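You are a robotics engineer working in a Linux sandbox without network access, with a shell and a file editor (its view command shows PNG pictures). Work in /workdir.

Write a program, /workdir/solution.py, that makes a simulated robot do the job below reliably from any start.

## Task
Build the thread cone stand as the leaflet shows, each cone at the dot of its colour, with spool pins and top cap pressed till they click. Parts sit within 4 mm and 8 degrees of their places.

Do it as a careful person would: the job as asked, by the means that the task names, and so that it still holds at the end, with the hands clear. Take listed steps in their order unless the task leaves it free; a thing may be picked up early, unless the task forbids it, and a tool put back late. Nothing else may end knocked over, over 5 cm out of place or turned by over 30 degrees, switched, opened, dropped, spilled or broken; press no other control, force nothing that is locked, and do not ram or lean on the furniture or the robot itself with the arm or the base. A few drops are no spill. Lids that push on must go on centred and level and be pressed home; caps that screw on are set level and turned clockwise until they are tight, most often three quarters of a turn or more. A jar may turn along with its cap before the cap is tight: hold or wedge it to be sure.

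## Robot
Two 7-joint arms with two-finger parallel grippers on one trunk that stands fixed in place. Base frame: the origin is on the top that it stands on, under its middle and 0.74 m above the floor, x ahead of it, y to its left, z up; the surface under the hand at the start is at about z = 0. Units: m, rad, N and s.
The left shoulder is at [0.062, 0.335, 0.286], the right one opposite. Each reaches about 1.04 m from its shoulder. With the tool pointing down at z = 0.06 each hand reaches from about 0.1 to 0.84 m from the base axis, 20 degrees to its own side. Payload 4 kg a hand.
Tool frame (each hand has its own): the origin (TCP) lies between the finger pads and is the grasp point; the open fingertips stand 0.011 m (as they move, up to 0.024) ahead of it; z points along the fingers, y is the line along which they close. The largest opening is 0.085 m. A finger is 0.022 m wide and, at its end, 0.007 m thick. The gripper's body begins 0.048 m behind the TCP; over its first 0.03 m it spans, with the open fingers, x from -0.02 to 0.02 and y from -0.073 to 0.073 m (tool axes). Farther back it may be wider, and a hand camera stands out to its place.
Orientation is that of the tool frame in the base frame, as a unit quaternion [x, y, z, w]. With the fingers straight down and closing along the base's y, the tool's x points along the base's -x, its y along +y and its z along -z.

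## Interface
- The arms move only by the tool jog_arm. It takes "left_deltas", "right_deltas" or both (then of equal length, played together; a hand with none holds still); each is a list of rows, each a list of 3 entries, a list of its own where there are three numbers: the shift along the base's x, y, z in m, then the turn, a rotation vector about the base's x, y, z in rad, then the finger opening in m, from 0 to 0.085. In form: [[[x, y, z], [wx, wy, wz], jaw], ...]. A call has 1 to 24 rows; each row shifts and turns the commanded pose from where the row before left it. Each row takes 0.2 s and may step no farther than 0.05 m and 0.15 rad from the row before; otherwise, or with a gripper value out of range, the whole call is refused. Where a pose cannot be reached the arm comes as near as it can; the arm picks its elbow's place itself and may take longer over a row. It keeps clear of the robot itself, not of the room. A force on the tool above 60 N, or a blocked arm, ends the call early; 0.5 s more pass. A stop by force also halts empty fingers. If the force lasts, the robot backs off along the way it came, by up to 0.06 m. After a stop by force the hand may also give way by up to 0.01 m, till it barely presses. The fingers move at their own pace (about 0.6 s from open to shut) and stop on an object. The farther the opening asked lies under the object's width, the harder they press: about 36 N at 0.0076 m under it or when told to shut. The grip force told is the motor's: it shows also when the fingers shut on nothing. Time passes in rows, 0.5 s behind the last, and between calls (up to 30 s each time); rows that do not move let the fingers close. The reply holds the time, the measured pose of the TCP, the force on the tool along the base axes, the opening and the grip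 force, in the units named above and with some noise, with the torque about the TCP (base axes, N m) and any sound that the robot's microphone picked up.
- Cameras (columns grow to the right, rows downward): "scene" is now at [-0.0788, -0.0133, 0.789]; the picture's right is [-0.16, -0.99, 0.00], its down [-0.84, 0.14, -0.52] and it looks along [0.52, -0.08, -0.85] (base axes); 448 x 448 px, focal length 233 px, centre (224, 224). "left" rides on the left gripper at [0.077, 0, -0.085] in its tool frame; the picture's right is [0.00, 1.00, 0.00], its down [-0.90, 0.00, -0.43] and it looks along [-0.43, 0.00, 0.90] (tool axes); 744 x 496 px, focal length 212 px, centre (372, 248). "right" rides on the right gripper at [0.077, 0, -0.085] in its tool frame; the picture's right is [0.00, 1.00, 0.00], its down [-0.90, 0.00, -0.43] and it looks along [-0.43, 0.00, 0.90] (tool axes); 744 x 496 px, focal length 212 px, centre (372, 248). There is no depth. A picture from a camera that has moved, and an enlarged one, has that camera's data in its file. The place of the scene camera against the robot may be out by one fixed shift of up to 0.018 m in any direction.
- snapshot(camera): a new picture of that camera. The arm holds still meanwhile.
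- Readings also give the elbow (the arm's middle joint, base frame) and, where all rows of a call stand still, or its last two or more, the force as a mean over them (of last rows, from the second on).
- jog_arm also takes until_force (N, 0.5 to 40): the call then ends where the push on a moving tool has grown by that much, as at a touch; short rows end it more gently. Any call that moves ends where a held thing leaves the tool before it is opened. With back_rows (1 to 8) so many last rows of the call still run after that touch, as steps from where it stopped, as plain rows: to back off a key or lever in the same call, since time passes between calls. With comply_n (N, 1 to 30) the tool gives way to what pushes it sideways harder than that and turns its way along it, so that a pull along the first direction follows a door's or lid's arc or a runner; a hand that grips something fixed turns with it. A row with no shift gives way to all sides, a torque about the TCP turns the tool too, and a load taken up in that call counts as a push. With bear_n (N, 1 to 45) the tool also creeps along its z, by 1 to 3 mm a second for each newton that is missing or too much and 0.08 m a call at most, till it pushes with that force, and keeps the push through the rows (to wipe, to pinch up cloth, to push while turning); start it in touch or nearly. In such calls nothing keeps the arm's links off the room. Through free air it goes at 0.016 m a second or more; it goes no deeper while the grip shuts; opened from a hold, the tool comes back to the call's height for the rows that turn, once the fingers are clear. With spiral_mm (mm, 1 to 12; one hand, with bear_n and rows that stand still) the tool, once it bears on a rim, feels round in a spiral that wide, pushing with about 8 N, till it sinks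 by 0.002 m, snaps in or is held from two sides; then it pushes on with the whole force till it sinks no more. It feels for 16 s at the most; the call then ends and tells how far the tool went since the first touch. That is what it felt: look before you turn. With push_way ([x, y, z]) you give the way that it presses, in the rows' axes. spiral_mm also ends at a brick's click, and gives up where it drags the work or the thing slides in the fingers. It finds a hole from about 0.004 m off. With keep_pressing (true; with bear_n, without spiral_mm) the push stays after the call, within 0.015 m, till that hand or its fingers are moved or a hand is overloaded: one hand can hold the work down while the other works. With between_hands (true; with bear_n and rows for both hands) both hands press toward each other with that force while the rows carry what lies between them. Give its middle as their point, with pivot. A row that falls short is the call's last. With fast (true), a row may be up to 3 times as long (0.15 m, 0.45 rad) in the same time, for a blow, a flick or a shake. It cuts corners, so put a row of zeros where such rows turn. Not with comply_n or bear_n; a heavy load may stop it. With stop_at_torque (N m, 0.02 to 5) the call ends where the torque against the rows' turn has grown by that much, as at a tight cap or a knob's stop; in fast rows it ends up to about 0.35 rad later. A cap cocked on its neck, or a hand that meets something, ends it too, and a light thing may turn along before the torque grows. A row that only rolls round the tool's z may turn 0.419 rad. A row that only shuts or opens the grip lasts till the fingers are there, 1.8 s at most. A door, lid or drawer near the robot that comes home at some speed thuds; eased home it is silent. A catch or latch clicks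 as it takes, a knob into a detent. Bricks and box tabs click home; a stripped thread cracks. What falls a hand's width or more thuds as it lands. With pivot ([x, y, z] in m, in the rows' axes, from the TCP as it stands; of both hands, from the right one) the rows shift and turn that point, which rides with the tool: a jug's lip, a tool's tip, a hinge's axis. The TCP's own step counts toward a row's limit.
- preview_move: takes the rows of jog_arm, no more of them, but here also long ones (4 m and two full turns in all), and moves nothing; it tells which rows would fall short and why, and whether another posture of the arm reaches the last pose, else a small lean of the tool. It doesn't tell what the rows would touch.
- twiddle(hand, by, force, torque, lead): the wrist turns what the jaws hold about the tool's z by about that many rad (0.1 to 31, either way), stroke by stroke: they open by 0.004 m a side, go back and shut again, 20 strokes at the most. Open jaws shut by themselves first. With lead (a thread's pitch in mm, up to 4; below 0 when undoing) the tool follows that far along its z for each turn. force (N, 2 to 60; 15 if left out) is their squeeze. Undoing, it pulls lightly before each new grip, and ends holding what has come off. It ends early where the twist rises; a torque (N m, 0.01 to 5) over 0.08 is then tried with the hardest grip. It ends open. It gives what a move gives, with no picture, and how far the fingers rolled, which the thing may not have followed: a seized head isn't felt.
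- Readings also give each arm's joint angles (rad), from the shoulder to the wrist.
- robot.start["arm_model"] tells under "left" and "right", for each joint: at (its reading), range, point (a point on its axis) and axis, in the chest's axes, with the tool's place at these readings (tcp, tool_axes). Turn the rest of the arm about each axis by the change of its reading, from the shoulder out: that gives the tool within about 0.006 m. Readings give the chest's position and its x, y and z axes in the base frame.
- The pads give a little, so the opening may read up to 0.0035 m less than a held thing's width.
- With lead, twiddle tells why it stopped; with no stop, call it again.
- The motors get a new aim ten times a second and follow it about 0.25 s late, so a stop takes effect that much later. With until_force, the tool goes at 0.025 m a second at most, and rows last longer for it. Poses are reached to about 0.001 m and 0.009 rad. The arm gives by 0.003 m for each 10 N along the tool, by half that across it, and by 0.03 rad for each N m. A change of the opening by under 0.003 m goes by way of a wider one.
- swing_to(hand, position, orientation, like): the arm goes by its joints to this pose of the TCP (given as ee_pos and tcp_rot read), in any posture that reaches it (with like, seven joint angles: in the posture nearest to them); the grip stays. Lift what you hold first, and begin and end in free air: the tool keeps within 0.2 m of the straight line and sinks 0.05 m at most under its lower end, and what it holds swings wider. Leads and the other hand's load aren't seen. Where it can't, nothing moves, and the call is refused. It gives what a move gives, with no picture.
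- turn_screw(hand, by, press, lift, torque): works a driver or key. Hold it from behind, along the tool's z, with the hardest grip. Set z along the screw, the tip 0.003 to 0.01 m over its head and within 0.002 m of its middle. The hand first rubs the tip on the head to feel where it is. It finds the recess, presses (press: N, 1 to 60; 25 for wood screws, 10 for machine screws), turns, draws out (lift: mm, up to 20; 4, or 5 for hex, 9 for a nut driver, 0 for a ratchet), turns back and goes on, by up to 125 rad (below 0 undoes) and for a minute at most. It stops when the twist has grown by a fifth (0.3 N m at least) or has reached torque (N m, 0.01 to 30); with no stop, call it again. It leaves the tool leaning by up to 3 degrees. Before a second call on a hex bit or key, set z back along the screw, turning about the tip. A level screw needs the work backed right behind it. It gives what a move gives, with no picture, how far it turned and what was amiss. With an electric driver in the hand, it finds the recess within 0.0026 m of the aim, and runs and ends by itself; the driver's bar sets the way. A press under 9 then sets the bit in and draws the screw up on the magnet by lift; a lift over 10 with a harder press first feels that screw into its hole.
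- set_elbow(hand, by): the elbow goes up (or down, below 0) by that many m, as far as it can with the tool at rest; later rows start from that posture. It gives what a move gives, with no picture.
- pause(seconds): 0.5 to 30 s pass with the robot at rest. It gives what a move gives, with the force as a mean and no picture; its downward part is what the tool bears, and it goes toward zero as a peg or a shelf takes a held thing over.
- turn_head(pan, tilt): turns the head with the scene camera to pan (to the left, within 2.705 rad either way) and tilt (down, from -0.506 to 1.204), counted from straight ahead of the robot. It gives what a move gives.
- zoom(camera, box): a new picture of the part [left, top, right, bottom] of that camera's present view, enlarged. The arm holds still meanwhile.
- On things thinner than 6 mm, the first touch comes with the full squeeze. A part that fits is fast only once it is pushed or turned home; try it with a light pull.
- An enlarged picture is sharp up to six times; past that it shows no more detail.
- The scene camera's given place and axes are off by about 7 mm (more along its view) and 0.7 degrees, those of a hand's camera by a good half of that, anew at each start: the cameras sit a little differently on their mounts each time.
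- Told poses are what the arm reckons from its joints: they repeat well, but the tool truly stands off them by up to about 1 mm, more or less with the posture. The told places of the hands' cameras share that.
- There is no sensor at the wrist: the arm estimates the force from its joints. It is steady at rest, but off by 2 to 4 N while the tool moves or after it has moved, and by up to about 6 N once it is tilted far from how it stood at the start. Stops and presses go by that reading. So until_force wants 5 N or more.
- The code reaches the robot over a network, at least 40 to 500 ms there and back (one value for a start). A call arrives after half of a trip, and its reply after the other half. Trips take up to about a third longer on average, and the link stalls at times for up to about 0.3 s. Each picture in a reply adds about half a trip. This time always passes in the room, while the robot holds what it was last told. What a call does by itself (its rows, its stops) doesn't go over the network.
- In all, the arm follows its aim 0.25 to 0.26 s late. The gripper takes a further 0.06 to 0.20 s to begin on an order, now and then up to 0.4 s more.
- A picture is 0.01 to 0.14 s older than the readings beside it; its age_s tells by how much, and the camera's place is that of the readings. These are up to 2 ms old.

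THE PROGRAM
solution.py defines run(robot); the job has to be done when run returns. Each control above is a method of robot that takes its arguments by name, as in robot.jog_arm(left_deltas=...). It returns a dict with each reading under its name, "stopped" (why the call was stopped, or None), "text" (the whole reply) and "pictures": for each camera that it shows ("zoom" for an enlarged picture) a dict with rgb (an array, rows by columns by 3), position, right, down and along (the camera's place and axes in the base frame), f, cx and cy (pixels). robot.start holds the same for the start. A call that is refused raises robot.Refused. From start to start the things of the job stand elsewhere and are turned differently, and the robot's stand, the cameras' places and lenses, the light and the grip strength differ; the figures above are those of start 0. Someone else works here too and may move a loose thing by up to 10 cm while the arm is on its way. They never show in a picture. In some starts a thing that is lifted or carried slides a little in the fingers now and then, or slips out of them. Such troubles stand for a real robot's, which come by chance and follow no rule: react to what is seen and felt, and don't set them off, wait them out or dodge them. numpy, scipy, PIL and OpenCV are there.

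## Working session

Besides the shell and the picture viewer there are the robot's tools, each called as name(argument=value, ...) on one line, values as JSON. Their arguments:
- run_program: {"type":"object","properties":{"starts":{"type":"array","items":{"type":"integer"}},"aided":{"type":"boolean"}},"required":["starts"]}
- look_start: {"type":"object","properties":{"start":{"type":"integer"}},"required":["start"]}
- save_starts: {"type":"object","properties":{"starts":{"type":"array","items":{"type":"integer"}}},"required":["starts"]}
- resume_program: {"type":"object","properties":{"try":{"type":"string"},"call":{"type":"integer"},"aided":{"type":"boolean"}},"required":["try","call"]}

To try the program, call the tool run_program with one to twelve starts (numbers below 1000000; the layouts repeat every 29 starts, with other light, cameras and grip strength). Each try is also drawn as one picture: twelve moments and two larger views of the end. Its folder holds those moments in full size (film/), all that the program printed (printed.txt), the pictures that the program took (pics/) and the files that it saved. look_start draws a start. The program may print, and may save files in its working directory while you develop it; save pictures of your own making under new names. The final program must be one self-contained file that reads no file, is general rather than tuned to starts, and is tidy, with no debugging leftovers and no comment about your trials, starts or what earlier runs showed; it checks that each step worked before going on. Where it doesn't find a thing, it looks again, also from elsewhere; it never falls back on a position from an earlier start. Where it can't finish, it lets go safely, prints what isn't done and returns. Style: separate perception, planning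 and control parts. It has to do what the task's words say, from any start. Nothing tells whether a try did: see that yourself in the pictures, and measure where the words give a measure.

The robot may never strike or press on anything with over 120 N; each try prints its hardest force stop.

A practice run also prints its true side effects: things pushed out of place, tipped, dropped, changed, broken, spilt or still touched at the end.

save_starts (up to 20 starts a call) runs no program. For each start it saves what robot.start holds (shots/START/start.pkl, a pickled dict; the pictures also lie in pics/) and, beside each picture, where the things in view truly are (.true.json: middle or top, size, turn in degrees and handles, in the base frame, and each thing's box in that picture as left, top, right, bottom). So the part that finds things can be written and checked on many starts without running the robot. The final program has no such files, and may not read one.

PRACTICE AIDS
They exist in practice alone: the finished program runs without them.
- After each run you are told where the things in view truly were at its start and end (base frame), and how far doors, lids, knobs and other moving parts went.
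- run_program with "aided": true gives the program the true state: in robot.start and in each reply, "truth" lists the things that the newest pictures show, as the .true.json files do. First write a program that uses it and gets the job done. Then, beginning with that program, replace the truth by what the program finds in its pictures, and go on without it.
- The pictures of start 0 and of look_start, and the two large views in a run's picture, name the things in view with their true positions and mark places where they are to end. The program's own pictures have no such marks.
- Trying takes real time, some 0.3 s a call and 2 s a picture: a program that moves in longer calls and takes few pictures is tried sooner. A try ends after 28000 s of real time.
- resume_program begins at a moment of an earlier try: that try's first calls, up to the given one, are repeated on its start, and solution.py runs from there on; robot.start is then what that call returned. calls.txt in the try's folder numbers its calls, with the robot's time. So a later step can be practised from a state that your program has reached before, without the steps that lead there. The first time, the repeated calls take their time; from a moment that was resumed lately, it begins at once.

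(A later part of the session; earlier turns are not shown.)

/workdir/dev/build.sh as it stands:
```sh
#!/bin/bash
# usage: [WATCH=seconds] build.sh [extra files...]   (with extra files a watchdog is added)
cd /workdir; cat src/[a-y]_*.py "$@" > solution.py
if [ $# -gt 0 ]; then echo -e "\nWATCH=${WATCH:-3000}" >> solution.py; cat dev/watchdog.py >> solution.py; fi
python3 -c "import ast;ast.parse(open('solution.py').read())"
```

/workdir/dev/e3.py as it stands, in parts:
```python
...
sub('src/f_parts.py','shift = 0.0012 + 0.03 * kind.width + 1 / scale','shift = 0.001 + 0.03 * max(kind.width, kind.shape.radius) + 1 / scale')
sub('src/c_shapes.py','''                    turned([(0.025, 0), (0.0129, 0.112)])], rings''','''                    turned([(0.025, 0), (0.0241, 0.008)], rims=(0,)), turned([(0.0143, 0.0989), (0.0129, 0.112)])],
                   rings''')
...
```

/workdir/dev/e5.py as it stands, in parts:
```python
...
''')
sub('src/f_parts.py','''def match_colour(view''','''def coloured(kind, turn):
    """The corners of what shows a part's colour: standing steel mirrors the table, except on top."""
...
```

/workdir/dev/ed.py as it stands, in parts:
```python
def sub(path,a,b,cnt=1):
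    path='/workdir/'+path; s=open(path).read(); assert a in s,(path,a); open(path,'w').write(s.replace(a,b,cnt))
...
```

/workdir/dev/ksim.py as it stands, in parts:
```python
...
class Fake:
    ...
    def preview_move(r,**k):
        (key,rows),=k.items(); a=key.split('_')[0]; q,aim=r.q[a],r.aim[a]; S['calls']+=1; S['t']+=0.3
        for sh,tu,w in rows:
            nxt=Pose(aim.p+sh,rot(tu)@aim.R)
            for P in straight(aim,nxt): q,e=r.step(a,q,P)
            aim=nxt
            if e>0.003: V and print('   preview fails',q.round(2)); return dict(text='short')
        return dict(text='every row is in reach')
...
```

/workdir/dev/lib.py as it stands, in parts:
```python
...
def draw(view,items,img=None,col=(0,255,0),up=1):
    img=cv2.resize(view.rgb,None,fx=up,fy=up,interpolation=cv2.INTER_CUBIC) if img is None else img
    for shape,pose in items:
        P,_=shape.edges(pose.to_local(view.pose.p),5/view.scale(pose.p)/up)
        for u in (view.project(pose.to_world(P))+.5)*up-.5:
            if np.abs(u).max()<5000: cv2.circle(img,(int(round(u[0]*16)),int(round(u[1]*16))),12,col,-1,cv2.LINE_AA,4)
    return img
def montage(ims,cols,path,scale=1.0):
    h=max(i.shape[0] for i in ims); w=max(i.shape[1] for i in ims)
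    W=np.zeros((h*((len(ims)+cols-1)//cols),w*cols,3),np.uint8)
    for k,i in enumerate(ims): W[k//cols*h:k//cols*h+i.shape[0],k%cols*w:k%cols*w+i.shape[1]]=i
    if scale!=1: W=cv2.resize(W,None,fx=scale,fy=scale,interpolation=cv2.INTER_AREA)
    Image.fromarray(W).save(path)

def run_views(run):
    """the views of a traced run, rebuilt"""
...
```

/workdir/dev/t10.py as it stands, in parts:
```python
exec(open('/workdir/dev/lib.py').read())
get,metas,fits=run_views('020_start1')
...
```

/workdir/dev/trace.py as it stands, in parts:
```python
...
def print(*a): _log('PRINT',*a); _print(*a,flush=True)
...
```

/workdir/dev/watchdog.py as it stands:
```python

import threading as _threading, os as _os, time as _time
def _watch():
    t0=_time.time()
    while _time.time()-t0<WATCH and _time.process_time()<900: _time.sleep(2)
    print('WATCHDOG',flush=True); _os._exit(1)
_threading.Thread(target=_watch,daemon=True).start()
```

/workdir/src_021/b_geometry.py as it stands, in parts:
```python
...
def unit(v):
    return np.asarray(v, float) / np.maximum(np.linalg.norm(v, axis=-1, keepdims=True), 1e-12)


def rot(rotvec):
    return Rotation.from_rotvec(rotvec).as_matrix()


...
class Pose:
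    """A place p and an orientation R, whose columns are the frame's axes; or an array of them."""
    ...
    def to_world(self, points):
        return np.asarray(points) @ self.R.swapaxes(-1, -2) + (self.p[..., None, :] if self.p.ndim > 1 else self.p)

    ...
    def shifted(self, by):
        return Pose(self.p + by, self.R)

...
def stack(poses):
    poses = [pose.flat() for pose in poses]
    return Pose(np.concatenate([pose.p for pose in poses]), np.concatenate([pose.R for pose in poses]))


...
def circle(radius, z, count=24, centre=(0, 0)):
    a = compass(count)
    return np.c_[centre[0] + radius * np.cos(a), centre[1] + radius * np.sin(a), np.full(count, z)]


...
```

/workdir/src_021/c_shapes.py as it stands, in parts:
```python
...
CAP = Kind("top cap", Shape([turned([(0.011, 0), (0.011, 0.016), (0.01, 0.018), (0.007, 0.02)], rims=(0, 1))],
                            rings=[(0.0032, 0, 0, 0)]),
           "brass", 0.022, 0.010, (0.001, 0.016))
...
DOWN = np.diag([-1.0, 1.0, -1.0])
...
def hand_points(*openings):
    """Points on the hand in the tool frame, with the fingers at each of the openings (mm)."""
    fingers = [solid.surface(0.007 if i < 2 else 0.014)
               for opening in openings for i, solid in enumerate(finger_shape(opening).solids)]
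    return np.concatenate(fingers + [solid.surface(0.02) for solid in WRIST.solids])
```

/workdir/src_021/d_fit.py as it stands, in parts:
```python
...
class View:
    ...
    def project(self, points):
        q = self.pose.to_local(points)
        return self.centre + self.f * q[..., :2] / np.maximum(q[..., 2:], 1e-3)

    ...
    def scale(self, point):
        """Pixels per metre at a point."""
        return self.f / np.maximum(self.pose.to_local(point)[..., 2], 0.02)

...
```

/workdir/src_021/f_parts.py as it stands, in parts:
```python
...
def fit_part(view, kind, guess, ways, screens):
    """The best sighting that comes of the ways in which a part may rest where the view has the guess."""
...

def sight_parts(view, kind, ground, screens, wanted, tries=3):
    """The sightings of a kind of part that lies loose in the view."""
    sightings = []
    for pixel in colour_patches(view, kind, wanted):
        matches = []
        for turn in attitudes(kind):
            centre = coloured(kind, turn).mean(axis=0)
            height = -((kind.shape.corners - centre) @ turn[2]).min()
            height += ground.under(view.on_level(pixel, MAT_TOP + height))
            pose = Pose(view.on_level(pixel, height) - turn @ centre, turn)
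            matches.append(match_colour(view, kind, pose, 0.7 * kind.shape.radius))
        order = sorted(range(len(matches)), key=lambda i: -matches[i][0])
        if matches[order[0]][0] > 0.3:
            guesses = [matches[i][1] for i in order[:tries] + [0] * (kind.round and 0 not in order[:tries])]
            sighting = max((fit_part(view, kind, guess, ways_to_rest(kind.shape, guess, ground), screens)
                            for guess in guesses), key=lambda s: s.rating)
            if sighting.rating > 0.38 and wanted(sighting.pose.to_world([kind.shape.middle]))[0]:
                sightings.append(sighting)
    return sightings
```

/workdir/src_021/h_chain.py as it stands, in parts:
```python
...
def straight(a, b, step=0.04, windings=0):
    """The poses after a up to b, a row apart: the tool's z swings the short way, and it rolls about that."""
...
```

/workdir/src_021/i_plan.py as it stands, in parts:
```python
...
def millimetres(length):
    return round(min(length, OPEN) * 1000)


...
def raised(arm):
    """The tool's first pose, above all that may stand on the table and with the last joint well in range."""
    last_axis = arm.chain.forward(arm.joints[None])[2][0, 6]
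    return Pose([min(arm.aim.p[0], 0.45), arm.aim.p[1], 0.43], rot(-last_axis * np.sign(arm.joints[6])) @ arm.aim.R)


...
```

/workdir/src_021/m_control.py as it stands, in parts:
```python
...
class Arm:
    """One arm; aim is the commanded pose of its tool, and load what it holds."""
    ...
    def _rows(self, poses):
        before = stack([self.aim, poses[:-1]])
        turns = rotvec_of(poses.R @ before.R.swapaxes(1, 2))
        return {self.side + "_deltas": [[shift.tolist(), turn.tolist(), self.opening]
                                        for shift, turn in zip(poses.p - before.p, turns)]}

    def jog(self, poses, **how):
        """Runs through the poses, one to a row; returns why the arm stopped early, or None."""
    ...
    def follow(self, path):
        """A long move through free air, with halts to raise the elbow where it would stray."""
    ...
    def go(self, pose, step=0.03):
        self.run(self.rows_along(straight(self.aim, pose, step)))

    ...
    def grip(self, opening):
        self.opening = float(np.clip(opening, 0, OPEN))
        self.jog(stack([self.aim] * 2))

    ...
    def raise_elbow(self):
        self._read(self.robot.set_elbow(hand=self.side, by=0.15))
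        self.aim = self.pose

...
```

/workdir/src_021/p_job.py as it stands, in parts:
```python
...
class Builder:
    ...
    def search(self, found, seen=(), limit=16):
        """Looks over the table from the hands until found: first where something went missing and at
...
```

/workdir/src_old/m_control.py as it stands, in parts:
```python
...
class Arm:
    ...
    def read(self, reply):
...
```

View /workdir/m2.png

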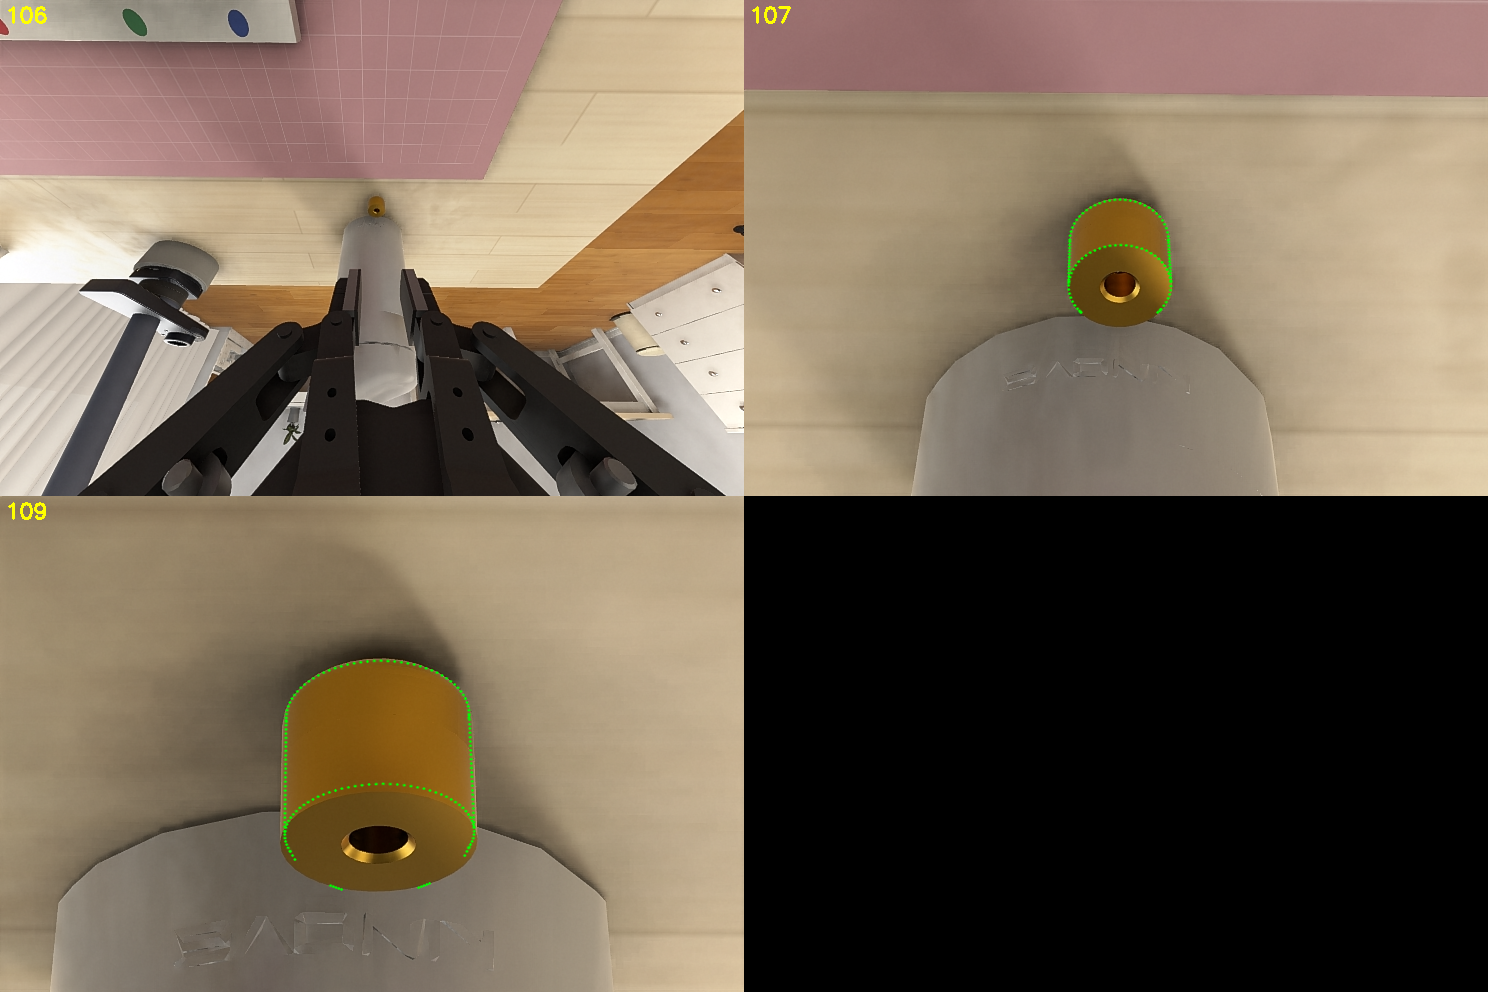

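View /workdir/m1.png

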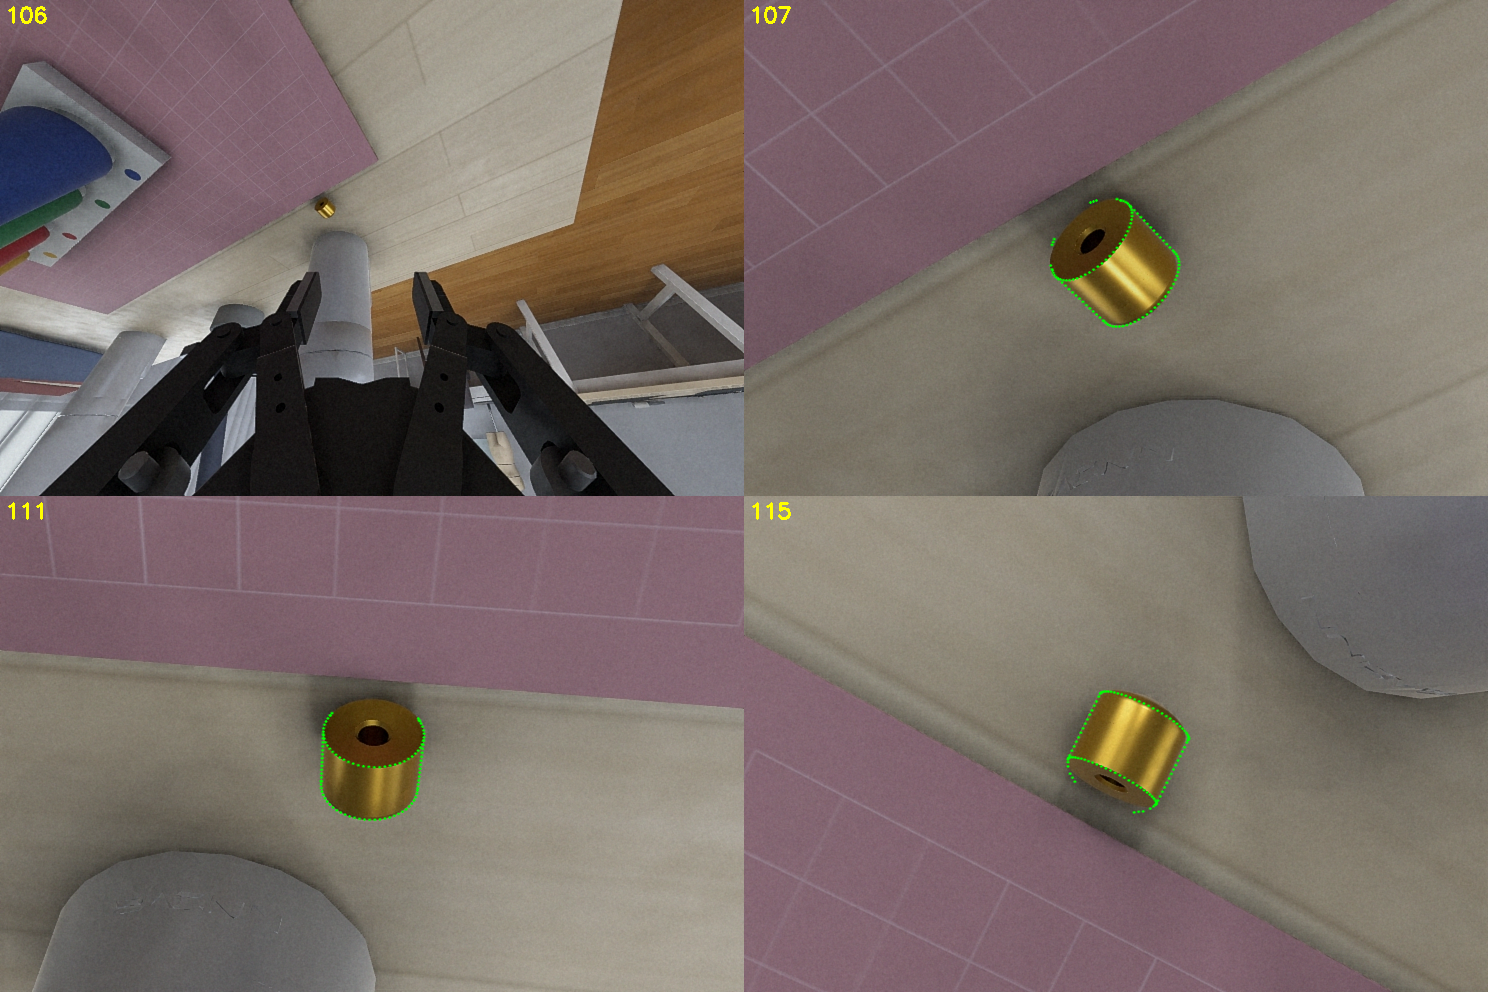

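```bash
cd /workdir; cat > dev/caps.py <<'E'
exec(open('/workdir/dev/lib.py').read())
out=[]
for run in sorted(glob.glob('/workdir/runs/0[12][0-9]_start*/trace.pkl')):
    r=run.split('/')[3]
    if r<'017': continue
    try: get,metas,fits=run_views(r)
    except Exception as e: print(r,e); continue
    for f in fits:
        if f[2]=='top cap' and f[1] in('inspect',):
            out.append((r,f[0],f[5],f[6],f[7]))
pickle.dump(out,open('/workdir/dev/caps.pkl','wb'))
ims=[]
for r,n,p,R,sup in out:
    v=run_views(r)[0](n); P=Pose(p,R); c=P.to_world(CAP.shape.middle); u=v.project(c); s=v.scale(c)*0.022
    M=np.array([[90/s,0,90-u[0]*90/s],[0,90/s,90-u[1]*90/s]]); im=cv2.warpAffine(v.rgb,M,(180,180),flags=cv2.INTER_AREA)
    w=(v.project(P.to_world([[0,0,0],[0,0,0.02]]))-u)*90/s+90
    cv2.circle(im,tuple(w[0].astype(int).tolist()),2,(0,255,0),-1)
    cv2.putText(im,f'{len(ims)} {r[:3]}s{r[9:]} T{np.degrees(P.tilt):.0f} {sup:.2f}',(2,12),0,0.42,(0,0,255),1); ims.append(im)
print(len(ims)); montage(ims,8,'/workdir/m1.png')
E
timeout 500 python3 dev/caps.py
```

```text
43
```

View /workdir/m1.png

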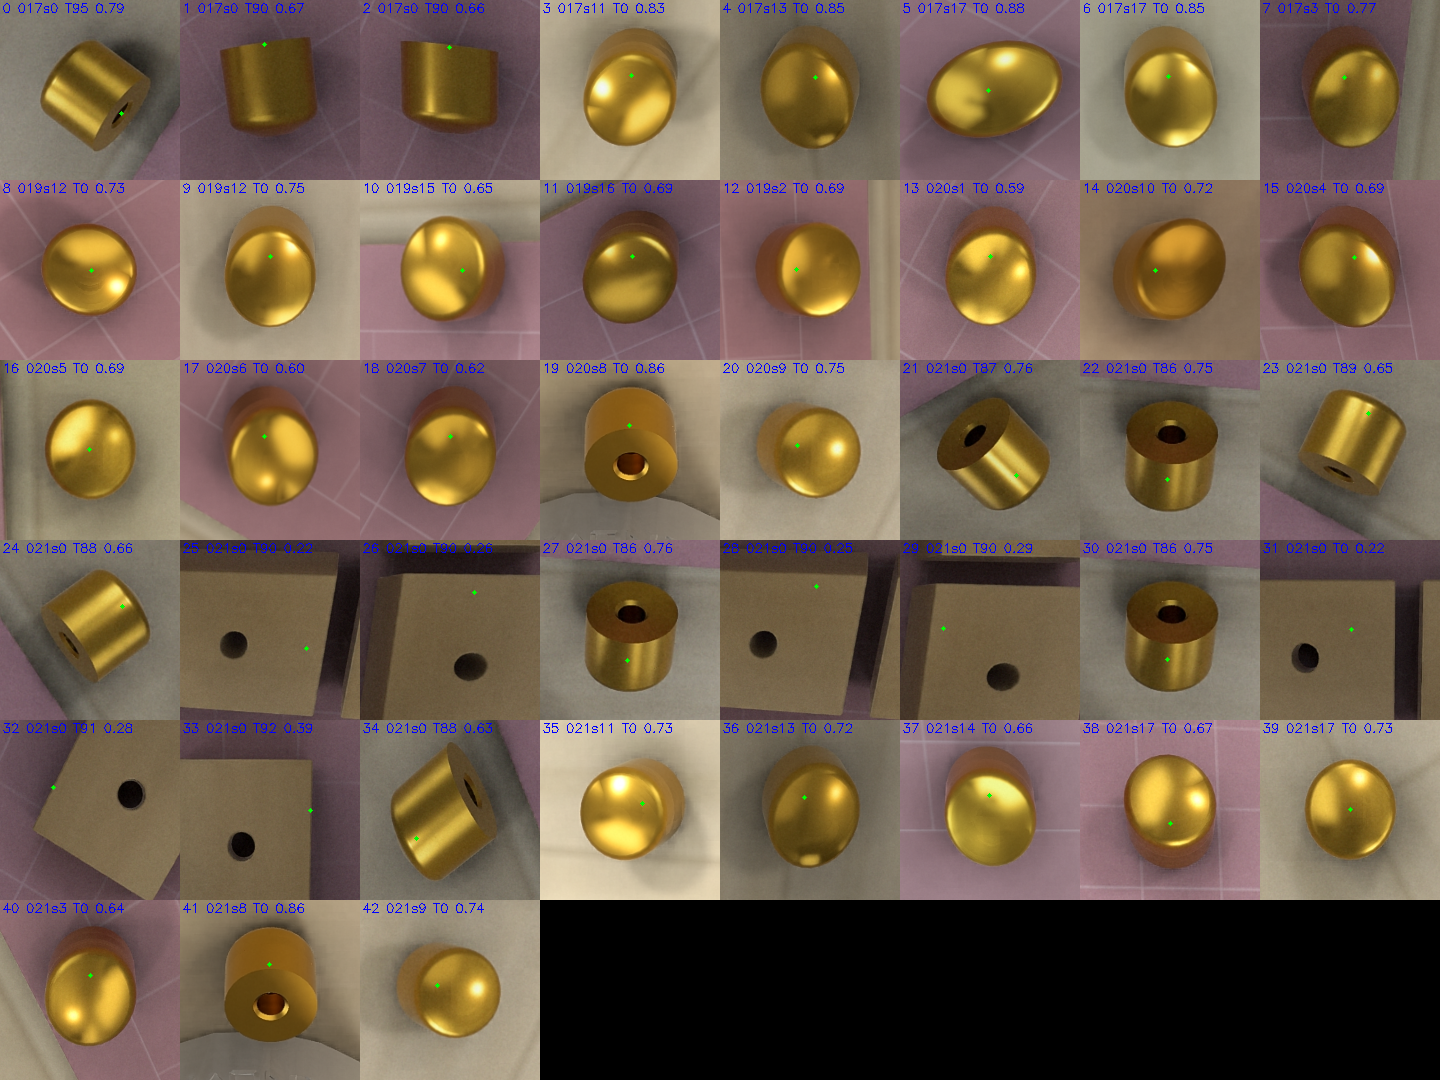

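```bash
cd /workdir; cat > dev/probe_body.py <<'E'


import re
def run(robot):
    arms=[Arm(robot,s) for s in ('left','right')]
    for arm in arms:
        arm.raise_elbow(); arm.go(raised(arm),0.04)
    L,R=arms
    R.follow(stack([R.aim,straight(R.aim,Pose([0.40,-0.335,0.35],rot(Y*0.6)@DOWN))]))
    R.raise_elbow()
    C=np.array([0.062,-0.335,0])
    def near(stop,opening):
        pts=stop.to_world(hand_points(millimetres(opening)))
        r=np.linalg.norm((pts-C)[:,:2],axis=1); i=r.argmin(); return f'near {r[i]:.4f} z {pts[i,2]:.3f}'
    def probe(arm,bearing,pitch,z,opening,skew=0):
        out=np.array([np.cos(bearing),np.sin(bearing),0])
        Rm=rot(Z*(bearing+skew))@rot(Y*pitch)@DOWN
        a=Pose(C+0.22*out+z*Z,Rm); b=a.shifted(-0.2*out)
        if arm.opening!=opening: arm.grip(opening)
        path=stack([straight(arm.aim,a.shifted(0.1*Z),0.2)[-1],a,b])
        t=robot.preview_move(**arm._rows(path))['text']
        m=re.search(r'fall short: row ([\d, ]+) \(row (\d+): ([^;]*); short by ([\d.]+) m and ([\d.]+)',t)
        if not m: print('?',t[:200]); return
        stop=b.shifted(float(m.group(4))*out)
        print(f'b{bearing:.1f} p{np.degrees(pitch):.0f} z{z} o{opening} s{skew}: {m.group(3)[-8:]} r {0.02+float(m.group(4)):.3f}',near(stop,opening))
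    for op in (0.022,0.042):
        for z in (0.03,0.1,0.15,0.18,0.21):
            probe(R,0,np.radians(45),z,op)
        for pitch in (35,55,70):
            probe(R,0,np.radians(pitch),0.035,op)
    for bearing in (-1.2,-0.6,0.6,1.2):
        probe(R,bearing,np.radians(55),0.03,0.042)
    for skew in (-0.8,-0.4,0.4,0.8):
        probe(R,0,np.radians(55),0.03,0.042,skew)
    R.grip(0.07)
    Rm=rot(Y*np.radians(55))@DOWN
    R.go(Pose(C+[0.2,0,0.25],Rm)); R.go(Pose(C+[0.12,0,0.1],Rm))
    R.jog(straight(R.aim,Pose(C+[0.078,0,0.1],Rm),0.01)); R.aim=R.pose
    print('at',R.pose.p-C,near(R.pose,0.07))
    R.grip(0.022); print('shut',R.pose.p-C,near(R.pose,0.022))
    for d in (Z,-Z,X,unit(X+Z),unit(0.3*X+Z),Y):
        print(d,robot.preview_move(**R._rows(straight(R.aim,R.aim.shifted(0.03*d),0.01)))['text'][:150])
    print(R.jog(straight(R.aim,R.aim.shifted(0.03*unit(X+Z)),0.01)),R.pose.p-C)
E
WATCH=300 ./dev/build.sh dev/probe_body.py
```

```text
(no output)
```

run_program(starts=[8])

```text
start 8: the program ran to its end; ended at 34 s after 44 calls; force stops 0; side effects: none; picture: runs/023_start8/film.png
truly, at the start (base frame, m): cone holder middle [0.244, 0.164, 0.023], turned 30.0 degrees; yellow thread cone middle [0.463, -0.309, 0.062], turned -117.0 degrees; cone holder middle [0.318, 0.251, 0.017], turned -85.0 degrees; red thread cone middle [0.358, -0.567, 0.056], turned 27.0 degrees; green thread cone middle [0.412, 0.191, 0.062], turned 22.0 degrees; cone holder middle [0.111, -0.17, 0.017], turned -26.0 degrees; blue thread cone middle [0.466, 0.085, 0.062], turned -90.0 degrees; lower mast middle [0.451, -0.095, 0.059], turned -90.0 degrees; mast joiner middle [0.206, 0.1, 0.03], turned -148.0 degrees; upper mast middle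 [0.451, -0.145, 0.058], turned -90.0 degrees; thread guide bar middle [0.216, -0.12, 0.011], turned -88.0 degrees; spool pin middle [0.451, 0.005, 0.051], turned -90.0 degrees; spool pin middle [0.451, -0.045, 0.051], turned -90.0 degrees; spool pin middle [0.451, -0.195, 0.051], turned -90.0 degrees; spool pin middle [0.451, -0.245, 0.051], turned -90.0 degrees; cone stand leaflet middle [0.654, -0.12, 0.133], turned -90.0 degrees
truly, at the end (base frame, m): cone holder middle [0.244, 0.164, 0.023], turned 30.0 degrees; yellow thread cone middle [0.463, -0.309, 0.062], turned -117.0 degrees; cone holder middle [0.318, 0.251, 0.017], turned -85.0 degrees; red thread cone middle [0.358, -0.567, 0.056], turned 27.0 degrees; cone holder middle [0.113, -0.465, 0.017], turned 15.0 degrees; green thread cone middle [0.412, 0.191, 0.062], turned 22.0 degrees; cone holder middle [0.111, -0.17, 0.017], turned -26.0 degrees; blue thread cone middle [0.466, 0.085, 0.062], turned -90.0 degrees; lower mast middle [0.451, -0.095, 0.059], turned -90.0 degrees; mast joiner middle [0.206, 0.1, 0.03], turned -148.0 degrees; upper mast middle [0.451, -0.145, 0.058], turned -90.0 degrees; thread guide bar middle [0.216, -0.12, 0.011], turned -88.0 degrees; spool pin middle [0.451, 0.005, 0.051], turned -90.0 degrees; spool pin middle [0.451, -0.045, 0.051], turned -90.0 degrees; spool pin middle [0.451, -0.195, 0.051], turned -90.0 degrees; spool pin middle [0.451, -0.245, 0.051], turned -90.0 degrees
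b0.0 p45 z0.03 o0.022 s0: t's body r 0.069 near 0.0456 z 0.021
b0.0 p45 z0.1 o0.022 s0: t's body r 0.081 near 0.0573 z 0.091
b0.0 p45 z0.15 o0.022 s0: t's body r 0.081 near 0.0573 z 0.141
b0.0 p45 z0.18 o0.022 s0: t's body r 0.081 near 0.0573 z 0.171
b0.0 p45 z0.21 o0.022 s0: t's body r 0.081 near 0.0573 z 0.201
b0.0 p35 z0.035 o0.022 s0: t's body r 0.081 near 0.0492 z 0.160
b0.0 p55 z0.035 o0.022 s0: t's body r 0.079 near 0.0542 z 0.030
b0.0 p70 z0.035 o0.022 s0: t's body r 0.082 near 0.0568 z 0.037
b0.0 p45 z0.03 o0.042 s0: t's body r 0.066 near 0.0474 z 0.022
b0.0 p45 z0.1 o0.042 s0: t's body r 0.076 near 0.0566 z 0.092
b0.0 p45 z0.15 o0.042 s0: t's body r 0.076 near 0.0566 z 0.142
b0.0 p45 z0.18 o0.042 s0: t's body r 0.076 near 0.0566 z 0.172
b0.0 p45 z0.21 o0.042 s0: t's body r 0.076 near 0.0566 z 0.202
b0.0 p35 z0.035 o0.042 s0: t's body r 0.081 near 0.0492 z 0.160
b0.0 p55 z0.035 o0.042 s0: t's body r 0.076 near 0.0556 z 0.031
b0.0 p70 z0.035 o0.042 s0: t's body r 0.078 near 0.0574 z 0.038
b-1.2 p55 z0.03 o0.042 s0: t's body r 0.066 near 0.0465 z 0.026
b-0.6 p55 z0.03 o0.042 s0: t's body r 0.068 near 0.0483 z 0.026
b0.6 p55 z0.03 o0.042 s0: t's body r 0.069 near 0.0492 z 0.026
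b1.2 p55 z0.03 o0.042 s0: t's body r 0.069 near 0.0492 z 0.026
b0.0 p55 z0.03 o0.042 s-0.8: t's body r 0.087 near 0.0495 z 0.026
b0.0 p55 z0.03 o0.042 s-0.4: t's body r 0.078 near 0.0474 z 0.026
b0.0 p55 z0.03 o0.042 s0.4: t's body r 0.079 near 0.0483 z 0.026
b0.0 p55 z0.03 o0.042 s0.8: t's body r 0.087 near 0.0495 z 0.026
at [0.0782 0.0008 0.1002] near 0.0679 z 0.100
shut [0.0783 0.0009 0.1002] near 0.0533 z 0.095
[0. 0. 1.] every row is in reach
[-0. -0. -1.] every row is in reach
[1. 0. 0.] every row is in reach
[0.70710678 0.         0.70710678] every row is in reach
[0.28734789 0.         0.95782629] every row is in reach
[0. 1. 0.] right hand would fall short: row 1, 2, 3 (row 1: the arm would meet the robot's body; short by 0.004 m and 0.0 rad; another posture of the arm reaches
None [0.099  0.0006 0.1221]
```

```bash
cd /workdir; head -8 runs/023_start8/printed.txt
```

```text
b0.0 p45 z0.03 o0.022 s0: t's body r 0.069 near 0.0456 z 0.021
b0.0 p45 z0.1 o0.022 s0: t's body r 0.081 near 0.0573 z 0.091
b0.0 p45 z0.15 o0.022 s0: t's body r 0.081 near 0.0573 z 0.141
b0.0 p45 z0.18 o0.022 s0: t's body r 0.081 near 0.0573 z 0.171
b0.0 p45 z0.21 o0.022 s0: t's body r 0.081 near 0.0573 z 0.201
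b0.0 p35 z0.035 o0.022 s0: t's body r 0.081 near 0.0492 z 0.160
b0.0 p55 z0.035 o0.022 s0: t's body r 0.079 near 0.0542 z 0.030
b0.0 p70 z0.035 o0.022 s0: t's body r 0.082 near 0.0568 z 0.037
```

```bash
cd /workdir; cat > /tmp/e4.py <<'E'
import sys; sys.path.insert(0,'/workdir/dev')
from ed import *
sub('src/c_shapes.py','''                            rings=[(0.0032, 0, 0, 0)]),''','''                            rings=[(r, 0, 0, 0) for r in (0.0032, 0.0042)]),''')
sub('src/f_parts.py','''def sight_parts(view''','''def hole_darkness(view, pose):
    """How much darker the middle of the cap's foot is than the face round it."""
    def tones(radii):
        pixels = view.project(pose.to_world(np.concatenate([circle(r, 0, 12) for r in radii])))
        return cv2.remap(view.tone.mean(axis=2), pixels[None].astype(np.float32), None, cv2.INTER_LINEAR)

    return np.percentile(tones((0.0065, 0.008)), 25) - np.percentile(tones((0.0008, 0.0016, 0.0024)), 25)


def right_way_round(view, sighting, screens):
    """The cap as it was sighted, or end for end: its ends look alike but for the hole in its foot."""
    def merit(way):
        foot_shows = unit(way.pose.p - view.pose.p) @ way.pose.axis > 0.2
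        return way.rating + foot_shows * (0.5 if hole_darkness(view, way.pose) > 0.2 else -0.5)

    flipped = sighting.pose @ Pose(CAP.shape.height * Z, rot(np.pi * Y))
    return max(sighting, fit_part(view, CAP, flipped, [(flipped, 0.016)], screens), key=merit)


def sight_parts(view''')
E
python3 /tmp/e4.py; cat > dev/caps2.py <<'E'
exec(open('/workdir/dev/lib.py').read())
out=pickle.load(open('/workdir/dev/caps.pkl','rb')); ims=[]
for i,(r,n,p,R,sup) in enumerate(out):
    if sup<0.45: continue
    v=run_views(r)[0](n); P=Pose(p,R); F=P@Pose(0.02*Z,rot(np.pi*Y))
    both=[fit_part(v,CAP,Q,[(Q,0.016)],[]) for Q in (P,F)]
    print(i,*[f'r{s.rating:.2f} face {unit(s.pose.p-v.pose.p)@s.pose.axis:5.2f} dark {hole_darkness(v,s.pose):5.2f} |' for s in both])
    if i in (0,1,2,19,21,22,23,24,34,41,3,20):
        Q=right_way_round(v,both[0],[]).pose
        c=Q.to_world(CAP.shape.middle); u=v.project(c).astype(int); h=int(v.scale(c)*0.02)
        im=draw(v,[(CAP.shape,Q)],up=3)[max(3*(u[1]-h),0):3*(u[1]+h),max(3*(u[0]-h),0):3*(u[0]+h)]; ims.append(cv2.resize(im,(360,360),interpolation=cv2.INTER_AREA))
montage(ims,4,'/workdir/m1.png')
E
timeout 500 python3 dev/caps2.py
```

```text
0 r0.77 face  0.24 dark  0.67 | r0.72 face -0.29 dark  0.19 |
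1 r0.65 face -0.04 dark -0.03 | r0.56 face -0.01 dark -0.04 |
2 r0.65 face -0.06 dark -0.01 | r0.55 face  0.03 dark -0.38 |
3 r0.81 face -0.95 dark  0.02 | r0.60 face  0.94 dark  0.04 |
4 r0.84 face -0.96 dark -0.08 | r0.60 face  0.95 dark -0.01 |
5 r0.86 face -1.00 dark  0.06 | r0.59 face  1.00 dark  0.10 |
6 r0.83 face -0.96 dark -0.09 | r0.59 face  0.95 dark  0.22 |
7 r0.74 face -0.96 dark -0.25 | r0.52 face  0.95 dark  0.06 |
8 r0.72 face -1.00 dark  0.05 | r0.57 face  1.00 dark  0.03 |
9 r0.73 face -0.96 dark -0.05 | r0.56 face  0.96 dark  0.24 |
10 r0.64 face -0.95 dark -0.03 | r0.50 face  0.95 dark  0.06 |
11 r0.68 face -0.95 dark -0.07 | r0.53 face  0.95 dark -0.18 |
12 r0.68 face -0.95 dark -0.37 | r0.52 face  0.94 dark -0.09 |
13 r0.58 face -0.96 dark -0.25 | r0.47 face  0.95 dark  0.16 |
14 r0.71 face -0.95 dark  0.08 | r0.56 face  0.94 dark -0.07 |
15 r0.68 face -0.95 dark -0.13 | r0.48 face  0.95 dark  0.12 |
16 r0.68 face -1.00 dark -0.05 | r0.55 face  1.00 dark -0.02 |
17 r0.59 face -0.95 dark -0.06 | r0.45 face  0.94 dark  0.05 |
18 r0.61 face -0.96 dark -0.22 | r0.45 face  0.95 dark  0.16 |
19 r0.86 face -0.81 dark -0.03 | r0.75 face  0.79 dark  0.46 |
20 r0.74 face -0.95 dark  0.01 | r0.58 face  0.94 dark  0.03 |
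21 r0.76 face -0.51 dark -0.56 | r0.73 face  0.47 dark  0.85 |
22 r0.75 face -0.71 dark -0.17 | r0.72 face  0.67 dark  0.70 |
23 r0.65 face -0.25 dark -0.25 | r0.71 face  0.22 dark  0.47 |
24 r0.65 face -0.24 dark -0.25 | r0.71 face  0.21 dark  0.36 |
27 r0.76 face -0.70 dark -0.12 | r0.73 face  0.66 dark  0.74 |
30 r0.75 face -0.70 dark -0.12 | r0.72 face  0.66 dark  0.73 |
34 r0.62 face -0.27 dark -0.37 | r0.69 face  0.23 dark  0.70 |
35 r0.72 face -0.95 dark  0.03 | r0.55 face  0.94 dark  0.02 |
36 r0.71 face -0.96 dark -0.09 | r0.56 face  0.96 dark -0.09 |
37 r0.65 face -0.95 dark -0.35 | r0.47 face  0.94 dark -0.00 |
38 r0.65 face -0.95 dark -0.03 | r0.52 face  0.95 dark -0.03 |
39 r0.72 face -1.00 dark  0.01 | r0.56 face  1.00 dark -0.02 |
40 r0.63 face -0.95 dark -0.10 | r0.47 face  0.95 dark  0.04 |
41 r0.85 face -0.80 dark -0.02 | r0.76 face  0.78 dark  0.43 |
42 r0.73 face -0.95 dark  0.01 | r0.57 face  0.95 dark  0.03 |
```

View /workdir/m1.png

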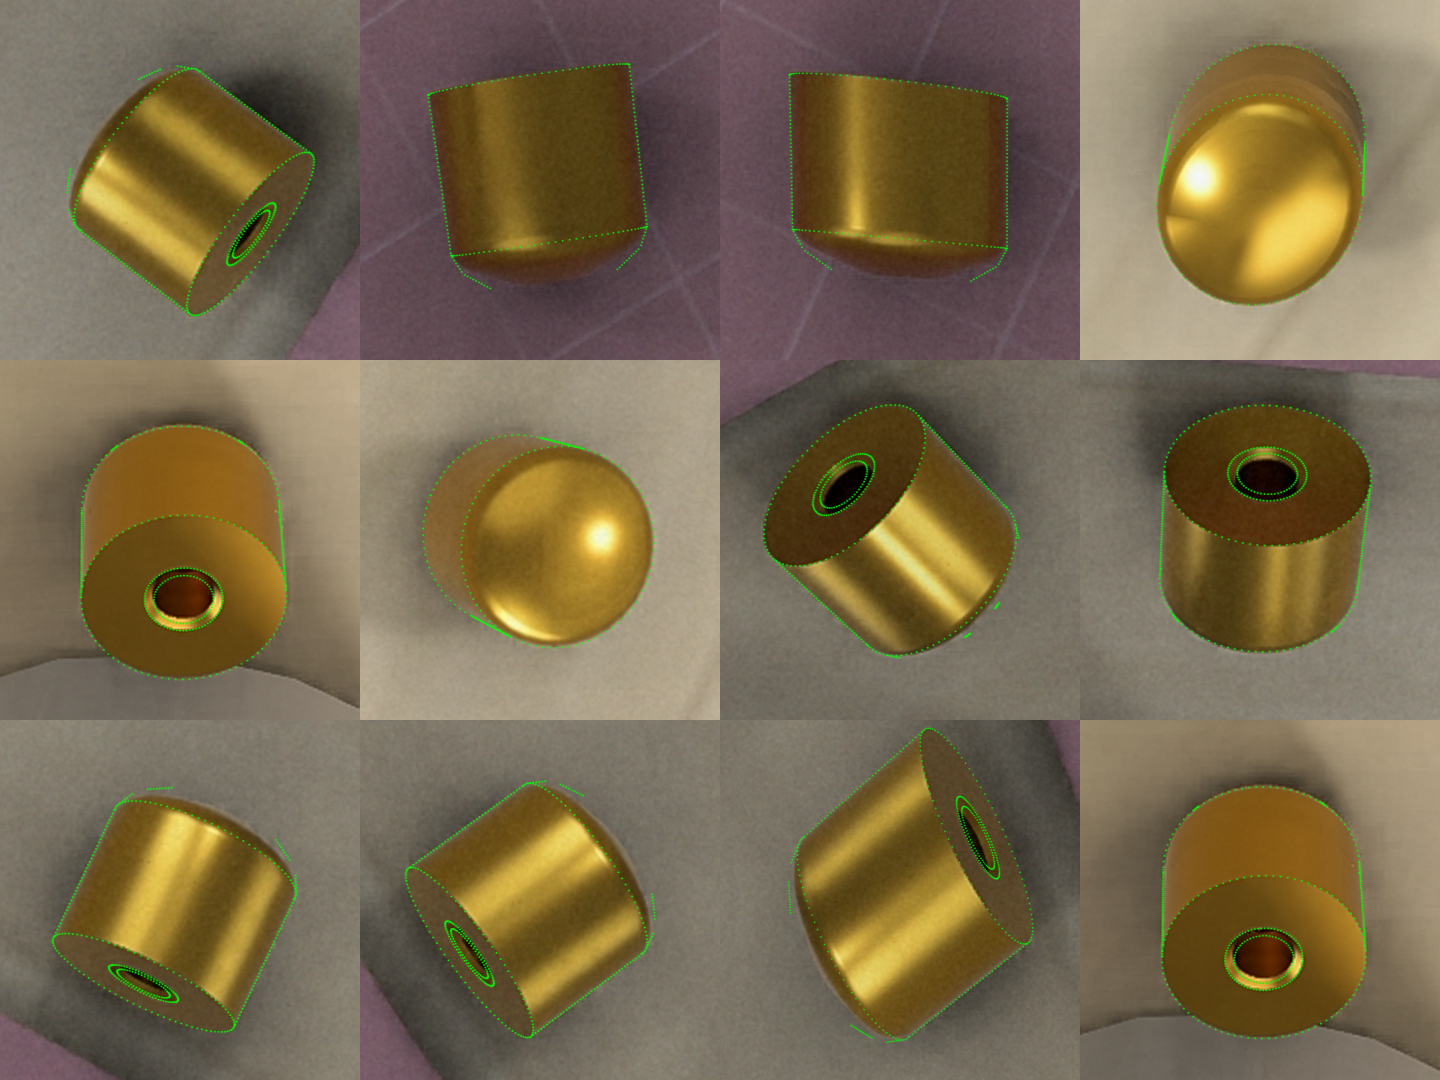

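```bash
cd /workdir; ls; wc -l src/*.py; cat dev/build.sh
```

```text
dev
m1.png
m2.png
m_scene.png
pics
runs
shots
solution.py
src
src_017
src_018
src_019
src_020
src_021
src_old
start0
    20 src/a_head.py
   262 src/b_geometry.py
   150 src/c_shapes.py
   180 src/d_fit.py
   122 src/e_colour.py
   168 src/f_parts.py
   320 src/g_bench.py
   103 src/h_chain.py
   286 src/i_plan.py
   140 src/m_control.py
   517 src/p_job.py
  2268 total
#!/bin/bash
# usage: [WATCH=seconds] build.sh [extra files...]   (with extra files a watchdog is added)
cd /workdir; cat src/[a-y]_*.py "$@" > solution.py
if [ $# -gt 0 ]; then echo -e "\nWATCH=${WATCH:-3000}" >> solution.py; cat dev/watchdog.py >> solution.py; fi
python3 -c "import ast;ast.parse(open('solution.py').read())"
```

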